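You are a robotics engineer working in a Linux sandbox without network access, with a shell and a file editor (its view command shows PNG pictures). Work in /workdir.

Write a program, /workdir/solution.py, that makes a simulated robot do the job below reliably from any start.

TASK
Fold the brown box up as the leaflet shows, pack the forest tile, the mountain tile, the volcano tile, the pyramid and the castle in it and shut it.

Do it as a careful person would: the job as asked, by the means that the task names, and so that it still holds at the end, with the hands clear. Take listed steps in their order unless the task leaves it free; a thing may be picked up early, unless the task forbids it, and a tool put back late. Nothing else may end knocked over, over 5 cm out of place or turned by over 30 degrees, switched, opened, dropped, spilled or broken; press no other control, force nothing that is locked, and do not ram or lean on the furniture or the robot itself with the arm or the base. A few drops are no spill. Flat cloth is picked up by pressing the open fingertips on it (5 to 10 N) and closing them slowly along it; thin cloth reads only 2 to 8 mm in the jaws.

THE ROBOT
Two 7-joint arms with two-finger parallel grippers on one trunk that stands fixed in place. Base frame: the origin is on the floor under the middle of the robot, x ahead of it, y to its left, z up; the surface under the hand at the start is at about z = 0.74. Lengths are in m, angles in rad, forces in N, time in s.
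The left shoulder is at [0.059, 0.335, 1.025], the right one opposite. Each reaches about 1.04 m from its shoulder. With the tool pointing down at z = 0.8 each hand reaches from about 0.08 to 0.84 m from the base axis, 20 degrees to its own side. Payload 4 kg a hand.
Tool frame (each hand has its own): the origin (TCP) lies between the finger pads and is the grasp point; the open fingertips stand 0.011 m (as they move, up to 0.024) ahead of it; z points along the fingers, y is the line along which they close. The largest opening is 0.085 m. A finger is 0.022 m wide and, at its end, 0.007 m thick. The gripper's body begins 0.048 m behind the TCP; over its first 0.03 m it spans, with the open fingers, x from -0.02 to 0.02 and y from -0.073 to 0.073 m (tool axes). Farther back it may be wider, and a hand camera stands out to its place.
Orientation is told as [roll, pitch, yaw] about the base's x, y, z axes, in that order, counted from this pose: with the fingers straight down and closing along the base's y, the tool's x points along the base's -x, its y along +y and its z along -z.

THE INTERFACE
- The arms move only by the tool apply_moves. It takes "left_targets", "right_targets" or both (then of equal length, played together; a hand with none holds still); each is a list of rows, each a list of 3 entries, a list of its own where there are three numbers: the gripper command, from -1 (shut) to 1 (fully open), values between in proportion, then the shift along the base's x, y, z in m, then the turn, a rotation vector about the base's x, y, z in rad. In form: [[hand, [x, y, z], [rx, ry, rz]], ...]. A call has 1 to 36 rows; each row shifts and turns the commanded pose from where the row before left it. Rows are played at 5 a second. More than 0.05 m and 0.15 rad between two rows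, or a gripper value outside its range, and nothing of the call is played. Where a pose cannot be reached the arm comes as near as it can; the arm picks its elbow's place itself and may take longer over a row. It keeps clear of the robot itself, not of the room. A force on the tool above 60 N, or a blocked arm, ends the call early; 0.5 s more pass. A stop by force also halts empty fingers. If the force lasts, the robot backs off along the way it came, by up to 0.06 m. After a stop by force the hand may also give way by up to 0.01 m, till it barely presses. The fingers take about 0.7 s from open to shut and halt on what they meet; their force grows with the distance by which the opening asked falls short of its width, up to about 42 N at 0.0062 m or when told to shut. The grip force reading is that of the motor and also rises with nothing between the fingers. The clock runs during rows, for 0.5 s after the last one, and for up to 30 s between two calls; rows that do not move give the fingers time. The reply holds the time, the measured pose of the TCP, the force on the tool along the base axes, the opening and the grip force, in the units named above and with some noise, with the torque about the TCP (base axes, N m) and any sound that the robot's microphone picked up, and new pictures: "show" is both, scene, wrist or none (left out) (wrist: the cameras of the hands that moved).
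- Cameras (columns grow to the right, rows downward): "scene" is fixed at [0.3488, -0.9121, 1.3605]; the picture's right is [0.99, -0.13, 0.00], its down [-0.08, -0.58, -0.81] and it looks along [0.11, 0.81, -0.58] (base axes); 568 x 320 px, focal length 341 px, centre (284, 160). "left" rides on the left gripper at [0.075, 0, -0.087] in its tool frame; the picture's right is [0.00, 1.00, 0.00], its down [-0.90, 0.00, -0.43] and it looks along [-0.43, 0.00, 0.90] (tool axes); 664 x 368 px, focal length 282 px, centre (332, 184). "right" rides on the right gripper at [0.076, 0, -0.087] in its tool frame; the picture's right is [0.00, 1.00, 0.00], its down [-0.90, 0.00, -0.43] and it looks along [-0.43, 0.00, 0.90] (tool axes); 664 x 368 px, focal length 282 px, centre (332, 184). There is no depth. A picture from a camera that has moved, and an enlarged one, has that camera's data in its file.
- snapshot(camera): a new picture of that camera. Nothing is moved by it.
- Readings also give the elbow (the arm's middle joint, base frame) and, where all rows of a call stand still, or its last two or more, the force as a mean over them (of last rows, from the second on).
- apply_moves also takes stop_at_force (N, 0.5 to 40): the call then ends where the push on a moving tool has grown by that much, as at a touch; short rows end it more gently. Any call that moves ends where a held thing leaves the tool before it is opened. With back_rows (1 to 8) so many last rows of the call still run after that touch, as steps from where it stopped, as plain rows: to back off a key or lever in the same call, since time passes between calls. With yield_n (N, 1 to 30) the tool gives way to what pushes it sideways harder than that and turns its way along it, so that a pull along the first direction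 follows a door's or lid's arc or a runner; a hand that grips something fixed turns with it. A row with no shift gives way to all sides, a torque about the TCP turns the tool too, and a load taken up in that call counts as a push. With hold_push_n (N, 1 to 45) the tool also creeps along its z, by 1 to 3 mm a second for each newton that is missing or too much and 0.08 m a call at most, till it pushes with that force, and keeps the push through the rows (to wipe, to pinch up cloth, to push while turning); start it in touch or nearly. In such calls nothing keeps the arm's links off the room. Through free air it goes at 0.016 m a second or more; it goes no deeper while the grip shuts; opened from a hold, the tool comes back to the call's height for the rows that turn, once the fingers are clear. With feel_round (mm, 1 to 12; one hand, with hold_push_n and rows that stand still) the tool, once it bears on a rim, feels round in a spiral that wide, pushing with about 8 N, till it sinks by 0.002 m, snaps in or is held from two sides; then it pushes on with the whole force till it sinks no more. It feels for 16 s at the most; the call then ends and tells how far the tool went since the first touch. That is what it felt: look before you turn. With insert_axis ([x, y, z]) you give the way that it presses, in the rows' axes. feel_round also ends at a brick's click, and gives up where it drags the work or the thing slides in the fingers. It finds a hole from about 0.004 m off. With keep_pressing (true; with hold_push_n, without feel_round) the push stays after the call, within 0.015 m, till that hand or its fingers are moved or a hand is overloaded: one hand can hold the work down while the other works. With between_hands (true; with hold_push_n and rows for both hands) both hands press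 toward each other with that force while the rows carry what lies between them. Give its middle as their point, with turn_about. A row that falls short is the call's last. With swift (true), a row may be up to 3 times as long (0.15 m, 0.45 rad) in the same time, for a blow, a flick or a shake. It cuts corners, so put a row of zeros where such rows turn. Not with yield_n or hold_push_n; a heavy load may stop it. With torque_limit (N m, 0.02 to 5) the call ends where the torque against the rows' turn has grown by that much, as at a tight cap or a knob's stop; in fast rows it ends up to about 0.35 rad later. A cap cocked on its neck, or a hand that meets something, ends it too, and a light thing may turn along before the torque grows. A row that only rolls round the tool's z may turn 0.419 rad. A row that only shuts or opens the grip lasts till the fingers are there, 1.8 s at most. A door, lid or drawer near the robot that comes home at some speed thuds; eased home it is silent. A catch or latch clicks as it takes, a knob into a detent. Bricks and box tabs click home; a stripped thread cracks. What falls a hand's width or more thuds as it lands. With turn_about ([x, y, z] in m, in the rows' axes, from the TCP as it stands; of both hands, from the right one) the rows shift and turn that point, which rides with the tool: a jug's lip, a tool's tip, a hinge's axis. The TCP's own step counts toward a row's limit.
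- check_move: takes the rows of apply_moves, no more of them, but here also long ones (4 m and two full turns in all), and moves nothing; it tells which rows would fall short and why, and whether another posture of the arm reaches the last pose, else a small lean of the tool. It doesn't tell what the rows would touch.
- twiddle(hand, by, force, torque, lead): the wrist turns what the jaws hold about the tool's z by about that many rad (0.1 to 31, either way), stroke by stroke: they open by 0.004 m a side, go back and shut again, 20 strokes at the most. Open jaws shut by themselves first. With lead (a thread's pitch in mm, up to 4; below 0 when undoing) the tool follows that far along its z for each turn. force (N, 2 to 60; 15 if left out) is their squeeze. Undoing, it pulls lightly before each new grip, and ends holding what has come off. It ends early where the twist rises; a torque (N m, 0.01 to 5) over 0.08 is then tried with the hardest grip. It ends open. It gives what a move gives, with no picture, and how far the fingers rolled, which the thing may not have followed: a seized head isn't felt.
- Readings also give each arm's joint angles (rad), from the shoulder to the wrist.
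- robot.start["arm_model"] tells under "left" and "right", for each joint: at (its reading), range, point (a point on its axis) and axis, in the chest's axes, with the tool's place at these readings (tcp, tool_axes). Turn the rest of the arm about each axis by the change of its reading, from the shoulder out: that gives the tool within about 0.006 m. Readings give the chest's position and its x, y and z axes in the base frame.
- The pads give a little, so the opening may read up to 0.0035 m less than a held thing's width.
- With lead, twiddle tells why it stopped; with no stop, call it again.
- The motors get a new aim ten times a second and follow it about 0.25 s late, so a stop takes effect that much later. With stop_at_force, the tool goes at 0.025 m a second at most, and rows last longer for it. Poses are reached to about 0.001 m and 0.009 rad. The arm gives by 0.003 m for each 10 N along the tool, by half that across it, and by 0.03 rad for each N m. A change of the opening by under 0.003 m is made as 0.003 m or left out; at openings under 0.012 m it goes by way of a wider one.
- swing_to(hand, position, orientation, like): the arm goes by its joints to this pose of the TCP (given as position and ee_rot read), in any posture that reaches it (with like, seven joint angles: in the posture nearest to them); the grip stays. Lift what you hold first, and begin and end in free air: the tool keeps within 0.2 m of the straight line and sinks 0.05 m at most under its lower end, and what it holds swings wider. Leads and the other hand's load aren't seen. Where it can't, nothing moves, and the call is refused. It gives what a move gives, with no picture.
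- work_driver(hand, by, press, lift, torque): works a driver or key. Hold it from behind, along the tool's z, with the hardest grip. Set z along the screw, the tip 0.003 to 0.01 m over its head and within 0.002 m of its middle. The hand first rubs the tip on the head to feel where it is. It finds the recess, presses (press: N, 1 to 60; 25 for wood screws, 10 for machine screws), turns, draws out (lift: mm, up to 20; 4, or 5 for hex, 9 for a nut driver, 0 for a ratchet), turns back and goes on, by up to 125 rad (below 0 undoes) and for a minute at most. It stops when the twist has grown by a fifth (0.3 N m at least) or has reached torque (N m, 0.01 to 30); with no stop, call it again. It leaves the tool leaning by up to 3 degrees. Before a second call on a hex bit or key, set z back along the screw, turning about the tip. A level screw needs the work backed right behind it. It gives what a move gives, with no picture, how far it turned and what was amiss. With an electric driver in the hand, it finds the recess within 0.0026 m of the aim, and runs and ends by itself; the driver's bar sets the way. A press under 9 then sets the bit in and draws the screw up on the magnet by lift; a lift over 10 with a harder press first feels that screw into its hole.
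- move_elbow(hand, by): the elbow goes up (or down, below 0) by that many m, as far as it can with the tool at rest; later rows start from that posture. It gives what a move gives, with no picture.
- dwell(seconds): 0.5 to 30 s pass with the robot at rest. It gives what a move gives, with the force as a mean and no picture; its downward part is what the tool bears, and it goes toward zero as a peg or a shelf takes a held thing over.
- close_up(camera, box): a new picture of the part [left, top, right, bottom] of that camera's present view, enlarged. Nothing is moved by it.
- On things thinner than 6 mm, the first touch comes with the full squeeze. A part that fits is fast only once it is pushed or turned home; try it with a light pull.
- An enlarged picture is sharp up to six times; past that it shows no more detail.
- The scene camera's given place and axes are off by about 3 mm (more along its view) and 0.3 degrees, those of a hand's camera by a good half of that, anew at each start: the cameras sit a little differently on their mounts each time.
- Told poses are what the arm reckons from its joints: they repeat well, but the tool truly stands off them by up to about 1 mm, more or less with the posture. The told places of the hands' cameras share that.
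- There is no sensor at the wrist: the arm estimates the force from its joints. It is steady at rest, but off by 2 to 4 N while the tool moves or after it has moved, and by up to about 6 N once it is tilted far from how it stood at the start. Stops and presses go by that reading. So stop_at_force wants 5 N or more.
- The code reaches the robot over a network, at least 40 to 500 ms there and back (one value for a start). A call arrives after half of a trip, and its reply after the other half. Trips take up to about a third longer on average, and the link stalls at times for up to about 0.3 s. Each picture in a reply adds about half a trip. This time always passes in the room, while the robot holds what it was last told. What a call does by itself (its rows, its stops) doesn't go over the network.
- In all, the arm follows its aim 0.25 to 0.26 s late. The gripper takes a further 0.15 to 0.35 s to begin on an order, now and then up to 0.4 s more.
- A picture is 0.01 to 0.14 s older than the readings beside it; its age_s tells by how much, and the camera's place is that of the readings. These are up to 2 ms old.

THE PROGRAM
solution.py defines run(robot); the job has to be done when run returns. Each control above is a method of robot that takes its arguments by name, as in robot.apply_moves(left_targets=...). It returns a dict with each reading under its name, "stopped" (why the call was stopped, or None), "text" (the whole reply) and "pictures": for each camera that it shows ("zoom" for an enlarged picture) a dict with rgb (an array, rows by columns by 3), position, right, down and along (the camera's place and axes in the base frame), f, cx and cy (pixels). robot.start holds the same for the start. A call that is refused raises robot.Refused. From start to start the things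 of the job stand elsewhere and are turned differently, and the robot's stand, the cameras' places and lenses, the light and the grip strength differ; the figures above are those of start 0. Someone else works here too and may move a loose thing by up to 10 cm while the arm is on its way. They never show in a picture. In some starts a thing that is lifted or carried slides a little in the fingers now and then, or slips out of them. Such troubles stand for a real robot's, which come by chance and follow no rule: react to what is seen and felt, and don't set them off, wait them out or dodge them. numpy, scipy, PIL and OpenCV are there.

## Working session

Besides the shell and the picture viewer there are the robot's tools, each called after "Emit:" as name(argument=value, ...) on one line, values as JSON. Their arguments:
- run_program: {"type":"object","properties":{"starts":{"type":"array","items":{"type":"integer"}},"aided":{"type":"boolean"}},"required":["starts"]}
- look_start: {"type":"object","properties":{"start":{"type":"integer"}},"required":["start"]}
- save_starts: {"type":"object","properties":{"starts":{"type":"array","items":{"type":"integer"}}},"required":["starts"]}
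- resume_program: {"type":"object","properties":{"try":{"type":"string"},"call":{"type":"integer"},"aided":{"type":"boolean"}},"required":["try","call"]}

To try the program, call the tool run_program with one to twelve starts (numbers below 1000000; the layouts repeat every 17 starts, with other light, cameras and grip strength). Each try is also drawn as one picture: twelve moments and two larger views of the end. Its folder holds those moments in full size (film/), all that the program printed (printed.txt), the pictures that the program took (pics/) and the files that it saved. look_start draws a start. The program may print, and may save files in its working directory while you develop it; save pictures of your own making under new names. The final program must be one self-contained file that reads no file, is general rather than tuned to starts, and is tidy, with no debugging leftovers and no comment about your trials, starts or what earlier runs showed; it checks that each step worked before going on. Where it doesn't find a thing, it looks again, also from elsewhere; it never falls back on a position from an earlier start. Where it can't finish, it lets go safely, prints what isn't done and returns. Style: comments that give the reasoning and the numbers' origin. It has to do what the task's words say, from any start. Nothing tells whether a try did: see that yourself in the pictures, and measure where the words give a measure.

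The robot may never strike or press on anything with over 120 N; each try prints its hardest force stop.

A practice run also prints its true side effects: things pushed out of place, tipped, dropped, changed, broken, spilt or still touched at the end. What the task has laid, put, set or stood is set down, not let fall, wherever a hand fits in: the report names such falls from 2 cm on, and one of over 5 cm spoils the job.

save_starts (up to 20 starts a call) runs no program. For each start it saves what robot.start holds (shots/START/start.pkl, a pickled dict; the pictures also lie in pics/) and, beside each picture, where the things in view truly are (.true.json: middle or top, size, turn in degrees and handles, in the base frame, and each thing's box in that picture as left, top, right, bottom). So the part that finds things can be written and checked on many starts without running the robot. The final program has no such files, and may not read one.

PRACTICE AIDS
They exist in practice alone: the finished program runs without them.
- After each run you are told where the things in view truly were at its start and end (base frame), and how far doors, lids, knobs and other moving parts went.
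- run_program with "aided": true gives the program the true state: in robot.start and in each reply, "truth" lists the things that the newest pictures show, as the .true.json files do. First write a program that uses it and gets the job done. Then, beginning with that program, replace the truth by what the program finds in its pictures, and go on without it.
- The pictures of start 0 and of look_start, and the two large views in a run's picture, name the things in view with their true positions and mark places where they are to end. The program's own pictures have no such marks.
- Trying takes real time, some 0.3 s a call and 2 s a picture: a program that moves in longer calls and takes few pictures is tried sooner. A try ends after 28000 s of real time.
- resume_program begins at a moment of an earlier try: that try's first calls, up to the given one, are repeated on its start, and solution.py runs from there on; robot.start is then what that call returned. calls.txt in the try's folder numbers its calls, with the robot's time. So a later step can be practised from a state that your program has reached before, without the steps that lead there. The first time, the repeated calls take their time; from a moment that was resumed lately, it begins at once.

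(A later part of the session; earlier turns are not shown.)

```bash
cd /workdir && ls && cmp solution.py /tmp/final4.py && wc -l solution.py && python3 -c "import ast;ast.parse(open('solution.py').read())" && cat dev/ends.py
```

```text
L
__pycache__
b.sh
dev
fitc.py
lay.py
m.sh
mk.py
mont.py
ortho.py
pics
runs
shots
solution.py
src
start0
1814 solution.py
import sys,glob
from PIL import Image, ImageDraw
runs=sorted(sum([glob.glob('/workdir/runs/'+a+'*') for a in sys.argv[1:]],[])); W,H=443,245
im=Image.new('RGB',(W*4,H*len(runs)))
for r,run in enumerate(runs):
    fs=sorted(glob.glob(run+'/pics/*.png'))
    for c,f in enumerate([fs[-6],fs[-5],fs[-2],fs[-1]]):
        p=Image.open(f).resize((W,H)); ImageDraw.Draw(p).text((4,4),run[-8:]+' '+f.split('/')[-1],fill=(255,255,0)); im.paste(p,(c*W,r*H))
im.save('/workdir/pics/ends.png')
```

Emit:
run_program(starts=[218,219,220,221,222,223])

```text
start 218: the program ran to its end; ended at 866 s after 388 calls; force stops 0; side effects: none; picture: runs/096_start218/film.png
truly, at the start (base frame, m): brown box middle [0.466, -0.084, 0.741], turned -141.0 degrees; forest tile middle [0.679, 0.21, 0.756], turned -7.0 degrees; brown box inside top [0.467, -0.085, 0.743], turned -141.0 degrees; mountain tile middle [0.595, 0.221, 0.756], turned -7.0 degrees; volcano tile middle [0.511, 0.231, 0.756], turned -7.0 degrees; pyramid middle [0.63, 0.136, 0.756], turned -7.0 degrees; castle middle [0.541, 0.147, 0.756], turned -7.0 degrees; flannel middle [0.676, 0.4, 0.756], its own corners [[0.792, 0.45, 0.741], [0.728, 0.367, 0.741], [0.598, 0.331, 0.741], [0.602, 0.481, 0.741]], 33% lying open; brown box front wall middle [0.399, -0.002, 0.741], turned to -0.0 degrees (shut 90.0, open 0.0); tile board middle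 [0.59, 0.181, 0.743], turned 83.0 degrees; brown box wall top middle [0.381, 0.02, 0.741], turned to -0.0 degrees (shut 90.0, open 0.0); brown box right front ear middle [0.304, -0.078, 0.741], turned to -0.0 degrees (shut 90.0, open 0.0); brown box inner wall middle [0.364, 0.041, 0.741], turned to -0.0 degrees (shut 90.0, open 0.0); brown box right side middle [0.372, -0.161, 0.741], turned to 0.0 degrees (shut 90.0, open 0.0); brown box left front ear middle [0.491, 0.076, 0.741], turned to -0.0 degrees (shut 90.0, open 0.0); brown box left side middle [0.56, -0.007, 0.741], turned to 0.0 degrees (shut 90.0, open 0.0)
truly, at the end (base frame, m): brown box middle [0.492, -0.082, 0.741], turned -175.0 degrees; brown box inside top [0.492, -0.084, 0.743], turned -175.0 degrees; brown box wall top middle [0.485, -0.004, 0.79], turned to 92.0 degrees (shut 90.0, open 0.0); brown box lid middle [0.492, -0.087, 0.787], turned to 92.0 degrees (shut 90.0, open 0.0); brown box inner wall middle [0.485, -0.008, 0.766], turned to 87.1 degrees (shut 90.0, open 0.0); brown box front wall middle [0.485, -0.001, 0.766], turned to 89.4 degrees (shut 90.0, open 0.0); brown box back wall middle [0.499, -0.164, 0.766], turned to 90.5 degrees (shut 90.0, open 0.0); brown box lid flap middle [0.486, -0.013, 0.764], turned to 93.7 degrees (shut 90.0, open 0.0); brown box right lid wing middle [0.4, -0.093, 0.768], turned to 87.8 degrees (shut 90.0, open 0.0); brown box right side middle [0.396, -0.091, 0.766], turned to 89.5 degrees (shut 90.0, open 0.0); brown box left lid wing middle [0.584, -0.077, 0.768], turned to 87.8 degrees (shut 90.0, open 0.0); brown box left side middle [0.588, -0.074, 0.766], turned to 89.5 degrees (shut 90.0, open 0.0); brown box left front ear middle [0.552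, 0.002, 0.766], turned to 89.6 degrees (shut 90.0, open 0.0); box leaflet middle [0.863, -0.131, 0.873], turned -94.0 degrees; tile board middle [0.59, 0.181, 0.743], turned 83.0 degrees
truly, parts that move: brown box front wall turns from 90 (shut) to 0 (open) degrees: -0 at the start, -0.2 to 90.7 on the way, 89.4 at the end; brown box wall top turns from 90 (shut) to 0 (open) degrees: -0 at the start, -0.2 to 93.8 on the way, 92 at the end; brown box right front ear turns from 90 (shut) to 0 (open) degrees: -0 at the start, -39 to 148.8 on the way, 89.6 at the end; brown box inner wall turns from 90 (shut) to 0 (open) degrees: -0 at the start, -0 to 129.4 on the way, 87.1 at the end; brown box right side turns from 90 (shut) to 0 (open) degrees: 0 at the start, 0 to 149.2 on the way, 89.5 at the end; brown box left front ear turns from 90 (shut) to 0 (open) degrees: -0 at the start, -27.9 to 148.2 on the way, 89.6 at the end; brown box left side turns from 90 (shut) to 0 (open) degrees: 0 at the start, 0 to 146.6 on the way, 89.5 at the end; brown box right back ear turns from 90 (shut) to 0 (open) degrees: 0 at the start, -38.9 to 147.9 on the way, 90 at the end
The box is folded, the five tiles are in it and the lid is shut.

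start 219: the program ran to its end; ended at 1014 s after 399 calls; force stops 0; side effects: none; picture: runs/096_start219/film.png
truly, at the start (base frame, m): brown box middle [0.441, -0.05, 0.741], turned -151.0 degrees; forest tile middle [0.452, 0.197, 0.756], turned -86.0 degrees; brown box inside top [0.441, -0.051, 0.743], turned -151.0 degrees; mountain tile middle [0.447, 0.282, 0.756], turned -86.0 degrees; volcano tile middle [0.442, 0.366, 0.756], turned -86.0 degrees; pyramid middle [0.37, 0.232, 0.756], turned -86.0 degrees; castle middle [0.364, 0.322, 0.756], turned -86.0 degrees; brown box front wall middle [0.389, 0.043, 0.741], turned to -0.0 degrees (shut 90.0, open 0.0); brown box wall top middle [0.376, 0.068, 0.741], turned to -0.0 degrees (shut 90.0, open 0.0); brown box right front ear middle [0.283, -0.014, 0.741], turned to -0.0 degrees (shut 90.0, open 0.0); brown box inner wall middle [0.363, 0.092, 0.741], turned to 0.0 degrees (shut 90.0, open 0.0); brown box right side middle [0.335, -0.108, 0.741], turned to 0.0 degrees (shut 90.0, open 0.0); brown box left front ear middle [0.495, 0.103, 0.741], turned to -0.0 degrees (shut 90.0, open 0.0); brown box left side middle [0.547, 0.009, 0.741], turned to 0.0 degrees (shut 90.0, open 0.0); brown box back wall middle [0.492, -0.143, 0.741], turned to -0.0 degrees (shut 90.0, open 0.0); brown box right back ear middle [0.386, -0.201, 0.741], turned to 0.0 degrees (shut 90.0, open 0.0)
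truly, at the end (base frame, m): brown box middle [0.489, -0.051, 0.741], turned -173.0 degrees; brown box inside top [0.49, -0.053, 0.743], turned -173.0 degrees; brown box wall top middle [0.479, 0.027, 0.79], turned to 91.3 degrees (shut 90.0, open 0.0); brown box lid middle [0.49, -0.055, 0.787], turned to 92.2 degrees (shut 90.0, open 0.0); brown box inner wall middle [0.48, 0.023, 0.766], turned to 87.8 degrees (shut 90.0, open 0.0); brown box back wall middle [0.5, -0.132, 0.766], turned to 90.5 degrees (shut 90.0, open 0.0); brown box front wall middle [0.479, 0.03, 0.766], turned to 89.4 degrees (shut 90.0, open 0.0); brown box lid flap middle [0.481, 0.016, 0.764], turned to 98.5 degrees (shut 90.0, open 0.0); brown box right lid wing middle [0.398, -0.065, 0.768], turned to 87.8 degrees (shut 90.0, open 0.0); brown box right side middle [0.393, -0.063, 0.766], turned to 89.5 degrees (shut 90.0, open 0.0); brown box left lid wing middle [0.582, -0.042, 0.768], turned to 87.8 degrees (shut 90.0, open 0.0); brown box left side middle [0.585, -0.039, 0.766], turned to 89.5 degrees (shut 90.0, open 0.0); brown box left front ear middle [0.546, 0.035, 0.766], turned to 89.6 degrees (shut 90.0, open 0.0); brown box right back ear middle [0.431, -0.137, 0.766], turned to 90.0 degrees (shut 90.0, open 0.0); box leaflet middle [0.845, -0.012, 0.873], turned -75.0 degrees; tile board middle [0.407, 0.279, 0.743], turned 4.0 degrees
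truly, parts that move: brown box front wall turns from 90 (shut) to 0 (open) degrees: -0 at the start, -0.2 to 90.7 on the way, 89.4 at the end; brown box wall top turns from 90 (shut) to 0 (open) degrees: -0 at the start, -0.2 to 92.3 on the way, 91.3 at the end; brown box right front ear turns from 90 (shut) to 0 (open) degrees: -0 at the start, -33.1 to 148.3 on the way, 89.6 at the end; brown box inner wall turns from 90 (shut) to 0 (open) degrees: 0 at the start, 0 to 131.1 on the way, 87.8 at the end; brown box right side turns from 90 (shut) to 0 (open) degrees: 0 at the start, 0 to 147.8 on the way, 89.5 at the end; brown box left front ear turns from 90 (shut) to 0 (open) degrees: -0 at the start, -27.9 to 147.7 on the way, 89.6 at the end; brown box left side turns from 90 (shut) to 0 (open) degrees: 0 at the start, 0 to 146.7 on the way, 89.5 at the end; brown box back wall turns from 90 (shut) to 0 (open) degrees: -0 at the start, -0.4 to 90.5 on the way, 90.5 at the end
The box is folded, the five tiles are in it and the lid is shut.

start 220: the program ran to its end; ended at 832 s after 411 calls; force stops 0; side effects: none; picture: runs/096_start220/film.png
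truly, at the start (base frame, m): brown box middle [0.392, -0.079, 0.741], turned 164.0 degrees; forest tile middle [0.336, 0.368, 0.756], turned 73.0 degrees; brown box inside top [0.392, -0.081, 0.743], turned 164.0 degrees; mountain tile middle [0.311, 0.287, 0.756], turned 73.0 degrees; volcano tile middle [0.287, 0.205, 0.756], turned 73.0 degrees; pyramid middle [0.401, 0.307, 0.756], turned 73.0 degrees; castle middle [0.375, 0.22, 0.756], turned 73.0 degrees; flannel middle [0.576, 0.45, 0.756], its own corners [[0.692, 0.5, 0.741], [0.628, 0.417, 0.741], [0.498, 0.381, 0.741], [0.502, 0.531, 0.741]], 33% lying open; brown box front wall middle [0.421, 0.023, 0.741], turned to -0.0 degrees (shut 90.0, open 0.0); brown box wall top middle [0.429, 0.05, 0.741], turned to -0.0 degrees (shut 90.0, open 0.0); brown box right front ear middle [0.305, 0.057, 0.741], turned to -0.0 degrees (shut 90.0, open 0.0); brown box inner wall middle [0.436, 0.076, 0.741], turned to 0.0 degrees (shut 90.0, open 0.0); brown box right side middle [0.276, -0.046, 0.741], turned to 0.0 degrees (shut 90.0, open 0.0); brown box left front ear middle [0.538, -0.009, 0.741], turned to -0.0 degrees (shut 90.0, open 0.0); brown box left side middle [0.509, -0.112, 0.741], turned to 0.0 degrees (shut 90.0, open 0.0); brown box back wall middle [0.363, -0.181, 0.741], turned to -0.0 degrees (shut 90.0, open 0.0)
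truly, at the end (base frame, m): brown box middle [0.473, 0.014, 0.741], turned -176.0 degrees; brown box inside top [0.473, 0.012, 0.743], turned -176.0 degrees; brown box wall top middle [0.468, 0.092, 0.791], turned to 88.3 degrees (shut 90.0, open 0.0); brown box lid middle [0.474, 0.009, 0.787], turned to 92.1 degrees (shut 90.0, open 0.0); brown box inner wall middle [0.468, 0.088, 0.767], turned to 90.9 degrees (shut 90.0, open 0.0); brown box front wall middle [0.468, 0.096, 0.766], turned to 89.4 degrees (shut 90.0, open 0.0); brown box back wall middle [0.479, -0.067, 0.766], turned to 90.5 degrees (shut 90.0, open 0.0); brown box right lid wing middle [0.381, 0.005, 0.768], turned to 87.8 degrees (shut 90.0, open 0.0); brown box right side middle [0.377, 0.007, 0.766], turned to 89.5 degrees (shut 90.0, open 0.0); brown box left lid wing middle [0.566, 0.018, 0.768], turned to 87.8 degrees (shut 90.0, open 0.0); brown box left side middle [0.57, 0.02, 0.766], turned to 89.5 degrees (shut 90.0, open 0.0); brown box left front ear middle [0.535, 0.097, 0.766], turned to 89.6 degrees (shut 90.0, open 0.0); box leaflet middle [0.768, -0.089, 0.873], turned -85.0 degrees; tile board middle [0.349, 0.275, 0.743], turned 163.0 degrees
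truly, parts that move: brown box front wall turns from 90 (shut) to 0 (open) degrees: -0 at the start, -0.2 to 90.6 on the way, 89.4 at the end; brown box wall top turns from 90 (shut) to 0 (open) degrees: -0 at the start, -0.1 to 90.1 on the way, 88.3 at the end; brown box right front ear turns from 90 (shut) to 0 (open) degrees: -0 at the start, -27.9 to 147.8 on the way, 89.6 at the end; brown box inner wall turns from 90 (shut) to 0 (open) degrees: 0 at the start, 0 to 130.7 on the way, 90.9 at the end; brown box right side turns from 90 (shut) to 0 (open) degrees: 0 at the start, 0 to 146.5 on the way, 89.5 at the end; brown box left front ear turns from 90 (shut) to 0 (open) degrees: -0 at the start, -27.9 to 147.8 on the way, 89.6 at the end; brown box left side turns from 90 (shut) to 0 (open) degrees: 0 at the start, 0 to 146.7 on the way, 89.5 at the end; brown box back wall turns from 90 (shut) to 0 (open) degrees: -0 at the start, -0.8 to 90.5 on the way, 90.5 at the end
The box is folded, the five tiles are in it and the lid is shut.

start 221: the program ran to its end; ended at 805 s after 367 calls; force stops 0; side effects: none; picture: runs/096_start221/film.png
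truly, at the start (base frame, m): brown box middle [0.485, -0.185, 0.741], turned -180.0 degrees; forest tile middle [0.307, 0.087, 0.756], turned -167.0 degrees; brown box inside top [0.485, -0.186, 0.743], turned -180.0 degrees; mountain tile middle [0.39, 0.106, 0.756], turned -167.0 degrees; volcano tile middle [0.473, 0.124, 0.756], turned -167.0 degrees; pyramid middle [0.329, 0.174, 0.756], turned -167.0 degrees; castle middle [0.417, 0.193, 0.756], turned -167.0 degrees; flannel middle [0.576, 0.35, 0.756], its own corners [[0.692, 0.4, 0.741], [0.628, 0.317, 0.741], [0.498, 0.281, 0.741], [0.502, 0.431, 0.741]], 33% lying open; tile board middle [0.382, 0.145, 0.743], turned -77.0 degrees; brown box front wall middle [0.485, -0.078, 0.741], turned to -0.0 degrees (shut 90.0, open 0.0); brown box wall top middle [0.485, -0.051, 0.741], turned to -0.0 degrees (shut 90.0, open 0.0); brown box inner wall middle [0.485, -0.023, 0.741], turned to -0.0 degrees (shut 90.0, open 0.0); brown box right front ear middle [0.364, -0.078, 0.741], turned to -0.0 degrees (shut 90.0, open 0.0); brown box right side middle [0.364, -0.185, 0.741], turned to 0.0 degrees (shut 90.0, open 0.0); brown box left front ear middle [0.606, -0.077, 0.741], turned to -0.0 degrees (shut 90.0, open 0.0); brown box left side middle [0.606, -0.184, 0.741], turned to 0.0 degrees (shut 90.0, open 0.0)
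truly, at the end (base frame, m): brown box middle [0.462, -0.179, 0.741], turned -170.0 degrees; brown box inside top [0.463, -0.181, 0.743], turned -170.0 degrees; brown box wall top middle [0.449, -0.102, 0.791], turned to 90.0 degrees (shut 90.0, open 0.0); brown box lid middle [0.463, -0.184, 0.787], turned to 92.2 degrees (shut 90.0, open 0.0); brown box inner wall middle [0.449, -0.105, 0.766], turned to 89.2 degrees (shut 90.0, open 0.0); brown box back wall middle [0.476, -0.259, 0.766], turned to 90.5 degrees (shut 90.0, open 0.0); brown box front wall middle [0.448, -0.098, 0.766], turned to 89.4 degrees (shut 90.0, open 0.0); brown box lid flap middle [0.45, -0.112, 0.764], turned to 97.9 degrees (shut 90.0, open 0.0); brown box right lid wing middle [0.371, -0.197, 0.768], turned to 87.8 degrees (shut 90.0, open 0.0); brown box right side middle [0.367, -0.196, 0.766], turned to 89.5 degrees (shut 90.0, open 0.0); brown box left lid wing middle [0.554, -0.165, 0.768], turned to 87.8 degrees (shut 90.0, open 0.0); brown box left side middle [0.557, -0.162, 0.766], turned to 89.5 degrees (shut 90.0, open 0.0); brown box left front ear middle [0.515, -0.09, 0.766], turned to 89.6 degrees (shut 90.0, open 0.0); brown box right back ear middle [0.408, -0.268, 0.766], turned to 90.0 degrees (shut 90.0, open 0.0); box leaflet middle [0.749, -0.215, 0.873], turned -84.0 degrees; tile board middle [0.382, 0.145, 0.743], turned -77.0 degrees
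truly, parts that move: brown box front wall turns from 90 (shut) to 0 (open) degrees: -0 at the start, -0.2 to 90.6 on the way, 89.4 at the end; brown box wall top turns from 90 (shut) to 0 (open) degrees: -0 at the start, -0.1 to 91.4 on the way, 90 at the end; brown box inner wall turns from 90 (shut) to 0 (open) degrees: -0 at the start, -0 to 128.6 on the way, 89.2 at the end; brown box right front ear turns from 90 (shut) to 0 (open) degrees: -0 at the start, -27.9 to 147.8 on the way, 89.6 at the end; brown box right side turns from 90 (shut) to 0 (open) degrees: 0 at the start, 0 to 146.7 on the way, 89.5 at the end; brown box left front ear turns from 90 (shut) to 0 (open) degrees: -0 at the start, -27.2 to 148.5 on the way, 89.6 at the end; brown box left side turns from 90 (shut) to 0 (open) degrees: 0 at the start, 0 to 145.9 on the way, 89.5 at the end; brown box back wall turns from 90 (shut) to 0 (open) degrees: -0 at the start, -0.5 to 90.5 on the way, 90.5 at the end
The box is folded, the five tiles are in it and the lid is shut.

start 222: the program ran to its end; ended at 807 s after 394 calls; force stops 0; side effects: none; picture: runs/096_start222/film.png
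truly, at the start (base frame, m): brown box middle [0.548, -0.193, 0.741], turned 168.0 degrees; forest tile middle [0.511, 0.134, 0.756], turned 159.0 degrees; brown box inside top [0.548, -0.194, 0.743], turned 168.0 degrees; mountain tile middle [0.59, 0.104, 0.756], turned 159.0 degrees; volcano tile middle [0.67, 0.073, 0.756], turned 159.0 degrees; pyramid middle [0.577, 0.194, 0.756], turned 159.0 degrees; castle middle [0.661, 0.162, 0.756], turned 159.0 degrees; brown box right side middle [0.43, -0.167, 0.741], turned to 0.0 degrees (shut 90.0, open 0.0); brown box front wall middle [0.57, -0.089, 0.741], turned to -0.0 degrees (shut 90.0, open 0.0); brown box back wall middle [0.526, -0.297, 0.741], turned to -0.0 degrees (shut 90.0, open 0.0); brown box right front ear middle [0.452, -0.062, 0.741], turned to -0.0 degrees (shut 90.0, open 0.0); brown box wall top middle [0.576, -0.062, 0.741], turned to -0.0 degrees (shut 90.0, open 0.0); brown box right back ear middle [0.408, -0.271, 0.741], turned to 0.0 degrees (shut 90.0, open 0.0); brown box left side middle [0.667, -0.218, 0.741], turned to 0.0 degrees (shut 90.0, open 0.0); brown box inner wall middle [0.582, -0.035, 0.741], turned to 0.0 degrees (shut 90.0, open 0.0); brown box left front ear middle [0.689, -0.113, 0.741], turned to -0.0 degrees (shut 90.0, open 0.0)
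truly, at the end (base frame, m): brown box middle [0.525, -0.128, 0.741], turned -176.0 degrees; brown box inside top [0.525, -0.13, 0.743], turned -176.0 degrees; brown box wall top middle [0.52, -0.05, 0.79], turned to 91.0 degrees (shut 90.0, open 0.0); brown box lid middle [0.526, -0.133, 0.787], turned to 92.1 degrees (shut 90.0, open 0.0); brown box inner wall middle [0.52, -0.054, 0.766], turned to 88.1 degrees (shut 90.0, open 0.0); brown box front wall middle [0.52, -0.046, 0.766], turned to 89.4 degrees (shut 90.0, open 0.0); brown box back wall middle [0.531, -0.209, 0.766], turned to 90.5 degrees (shut 90.0, open 0.0); brown box lid flap middle [0.521, -0.06, 0.764], turned to 97.3 degrees (shut 90.0, open 0.0); brown box right lid wing middle [0.433, -0.137, 0.768], turned to 87.8 degrees (shut 90.0, open 0.0); brown box right side middle [0.429, -0.135, 0.766], turned to 89.5 degrees (shut 90.0, open 0.0); brown box left lid wing middle [0.618, -0.124, 0.768], turned to 87.8 degrees (shut 90.0, open 0.0); brown box left side middle [0.622, -0.121, 0.766], turned to 89.5 degrees (shut 90.0, open 0.0); brown box left front ear middle [0.587, -0.045, 0.766], turned to 89.6 degrees (shut 90.0, open 0.0); brown box right back ear middle [0.462, -0.211, 0.766], turned to 90.0 degrees (shut 90.0, open 0.0); tile board middle [0.603, 0.139, 0.743], turned -111.0 degrees; box leaflet middle [0.912, -0.226, 0.873], turned -87.0 degrees
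truly, parts that move: brown box right side turns from 90 (shut) to 0 (open) degrees: 0 at the start, 0 to 148 on the way, 89.5 at the end; brown box front wall turns from 90 (shut) to 0 (open) degrees: -0 at the start, -0.2 to 90.7 on the way, 89.4 at the end; brown box back wall turns from 90 (shut) to 0 (open) degrees: -0 at the start, -0.5 to 90.5 on the way, 90.5 at the end; brown box right front ear turns from 90 (shut) to 0 (open) degrees: -0 at the start, -33.8 to 148.6 on the way, 89.6 at the end; brown box wall top turns from 90 (shut) to 0 (open) degrees: -0 at the start, -0.1 to 92.1 on the way, 91 at the end; brown box right back ear turns from 90 (shut) to 0 (open) degrees: 0 at the start, -33.7 to 147.5 on the way, 90 at the end; brown box left side turns from 90 (shut) to 0 (open) degrees: 0 at the start, 0 to 146.5 on the way, 89.5 at the end; brown box inner wall turns from 90 (shut) to 0 (open) degrees: 0 at the start, 0 to 128.1 on the way, 88.1 at the end
The box is folded, the five tiles are in it and the lid is shut.

start 223: the program ran to its end; ended at 808 s after 380 calls; force stops 0; side effects: none; picture: runs/096_start223/film.png
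truly, at the start (base frame, m): brown box middle [0.391, -0.251, 0.741], turned -180.0 degrees; forest tile middle [0.584, 0.117, 0.756], turned -2.0 degrees; brown box inside top [0.391, -0.253, 0.743], turned -180.0 degrees; mountain tile middle [0.5, 0.12, 0.756], turned -2.0 degrees; volcano tile middle [0.415, 0.124, 0.756], turned -2.0 degrees; pyramid middle [0.541, 0.039, 0.756], turned -2.0 degrees; castle middle [0.451, 0.042, 0.756], turned -2.0 degrees; brown box left side middle [0.512, -0.251, 0.741], turned to 0.0 degrees (shut 90.0, open 0.0); tile board middle [0.498, 0.08, 0.743], turned 88.0 degrees; brown box left front ear middle [0.512, -0.143, 0.741], turned to -0.0 degrees (shut 90.0, open 0.0); brown box front wall middle [0.391, -0.145, 0.741], turned to -0.0 degrees (shut 90.0, open 0.0); brown box left back ear middle [0.513, -0.357, 0.741], turned to 0.0 degrees (shut 90.0, open 0.0); brown box wall top middle [0.391, -0.117, 0.741], turned to -0.0 degrees (shut 90.0, open 0.0); brown box inner wall middle [0.391, -0.09, 0.741], turned to 0.0 degrees (shut 90.0, open 0.0); brown box back wall middle [0.392, -0.358, 0.741], turned to -0.0 degrees (shut 90.0, open 0.0); flannel middle [0.626, 0.301, 0.756], its own corners [[0.742, 0.35, 0.741], [0.678, 0.267, 0.741], [0.548, 0.232, 0.741], [0.552, 0.381, 0.741]], 33% lying open
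truly, at the end (base frame, m): brown box middle [0.453, -0.204, 0.741], turned -167.0 degrees; brown box inside top [0.453, -0.206, 0.743], turned -167.0 degrees; brown box wall top middle [0.436, -0.127, 0.791], turned to 89.0 degrees (shut 90.0, open 0.0); brown box lid middle [0.454, -0.208, 0.787], turned to 92.1 degrees (shut 90.0, open 0.0); brown box inner wall middle [0.437, -0.131, 0.767], turned to 90.1 degrees (shut 90.0, open 0.0); brown box front wall middle [0.435, -0.124, 0.766], turned to 89.4 degrees (shut 90.0, open 0.0); brown box back wall middle [0.471, -0.283, 0.766], turned to 90.5 degrees (shut 90.0, open 0.0); brown box lid flap middle [0.438, -0.137, 0.764], turned to 96.5 degrees (shut 90.0, open 0.0); brown box right lid wing middle [0.363, -0.226, 0.768], turned to 87.8 degrees (shut 90.0, open 0.0); brown box right side middle [0.359, -0.225, 0.766], turned to 89.5 degrees (shut 90.0, open 0.0); brown box left lid wing middle [0.544, -0.186, 0.768], turned to 87.8 degrees (shut 90.0, open 0.0); brown box left side middle [0.547, -0.183, 0.766], turned to 89.5 degrees (shut 90.0, open 0.0); brown box left front ear middle [0.502, -0.113, 0.766], turned to 89.6 degrees (shut 90.0, open 0.0); brown box right back ear middle [0.402, -0.295, 0.766], turned to 90.0 degrees (shut 90.0, open 0.0); box leaflet middle [0.765, -0.322, 0.873], turned -89.0 degrees; tile board middle [0.494, 0.08, 0.743], turned 88.0 degrees
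truly, parts that move: brown box left side turns from 90 (shut) to 0 (open) degrees: 0 at the start, 0 to 146.5 on the way, 89.5 at the end; brown box left front ear turns from 90 (shut) to 0 (open) degrees: -0 at the start, -27.9 to 147.9 on the way, 89.6 at the end; brown box front wall turns from 90 (shut) to 0 (open) degrees: -0 at the start, -0.2 to 90.6 on the way, 89.4 at the end; brown box left back ear turns from 90 (shut) to 0 (open) degrees: 0 at the start, -27.9 to 148.1 on the way, 90 at the end; brown box wall top turns from 90 (shut) to 0 (open) degrees: -0 at the start, -0.1 to 90.7 on the way, 89 at the end; brown box inner wall turns from 90 (shut) to 0 (open) degrees: 0 at the start, 0 to 127.4 on the way, 90.1 at the end; brown box back wall turns from 90 (shut) to 0 (open) degrees: -0 at the start, -0.1 to 90.5 on the way, 90.5 at the end; brown box left lid wing turns from 90 (shut) to 0 (open) degrees: 0 at the start, 0 to 90.9 on the way, 87.8 at the end
The box is folded, the five tiles are in it and the lid is shut.
```

```bash
cd /workdir && python3 dev/ends.py 096 && cat runs/096_start2*/printed.txt
```

```text
The box is folded, the five tiles are in it and the lid is shut.
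The box is folded, the five tiles are in it and the lid is shut.
The box is folded, the five tiles are in it and the lid is shut.
The box is folded, the five tiles are in it and the lid is shut.
The box is folded, the five tiles are in it and the lid is shut.
The box is folded, the five tiles are in it and the lid is shut.
```

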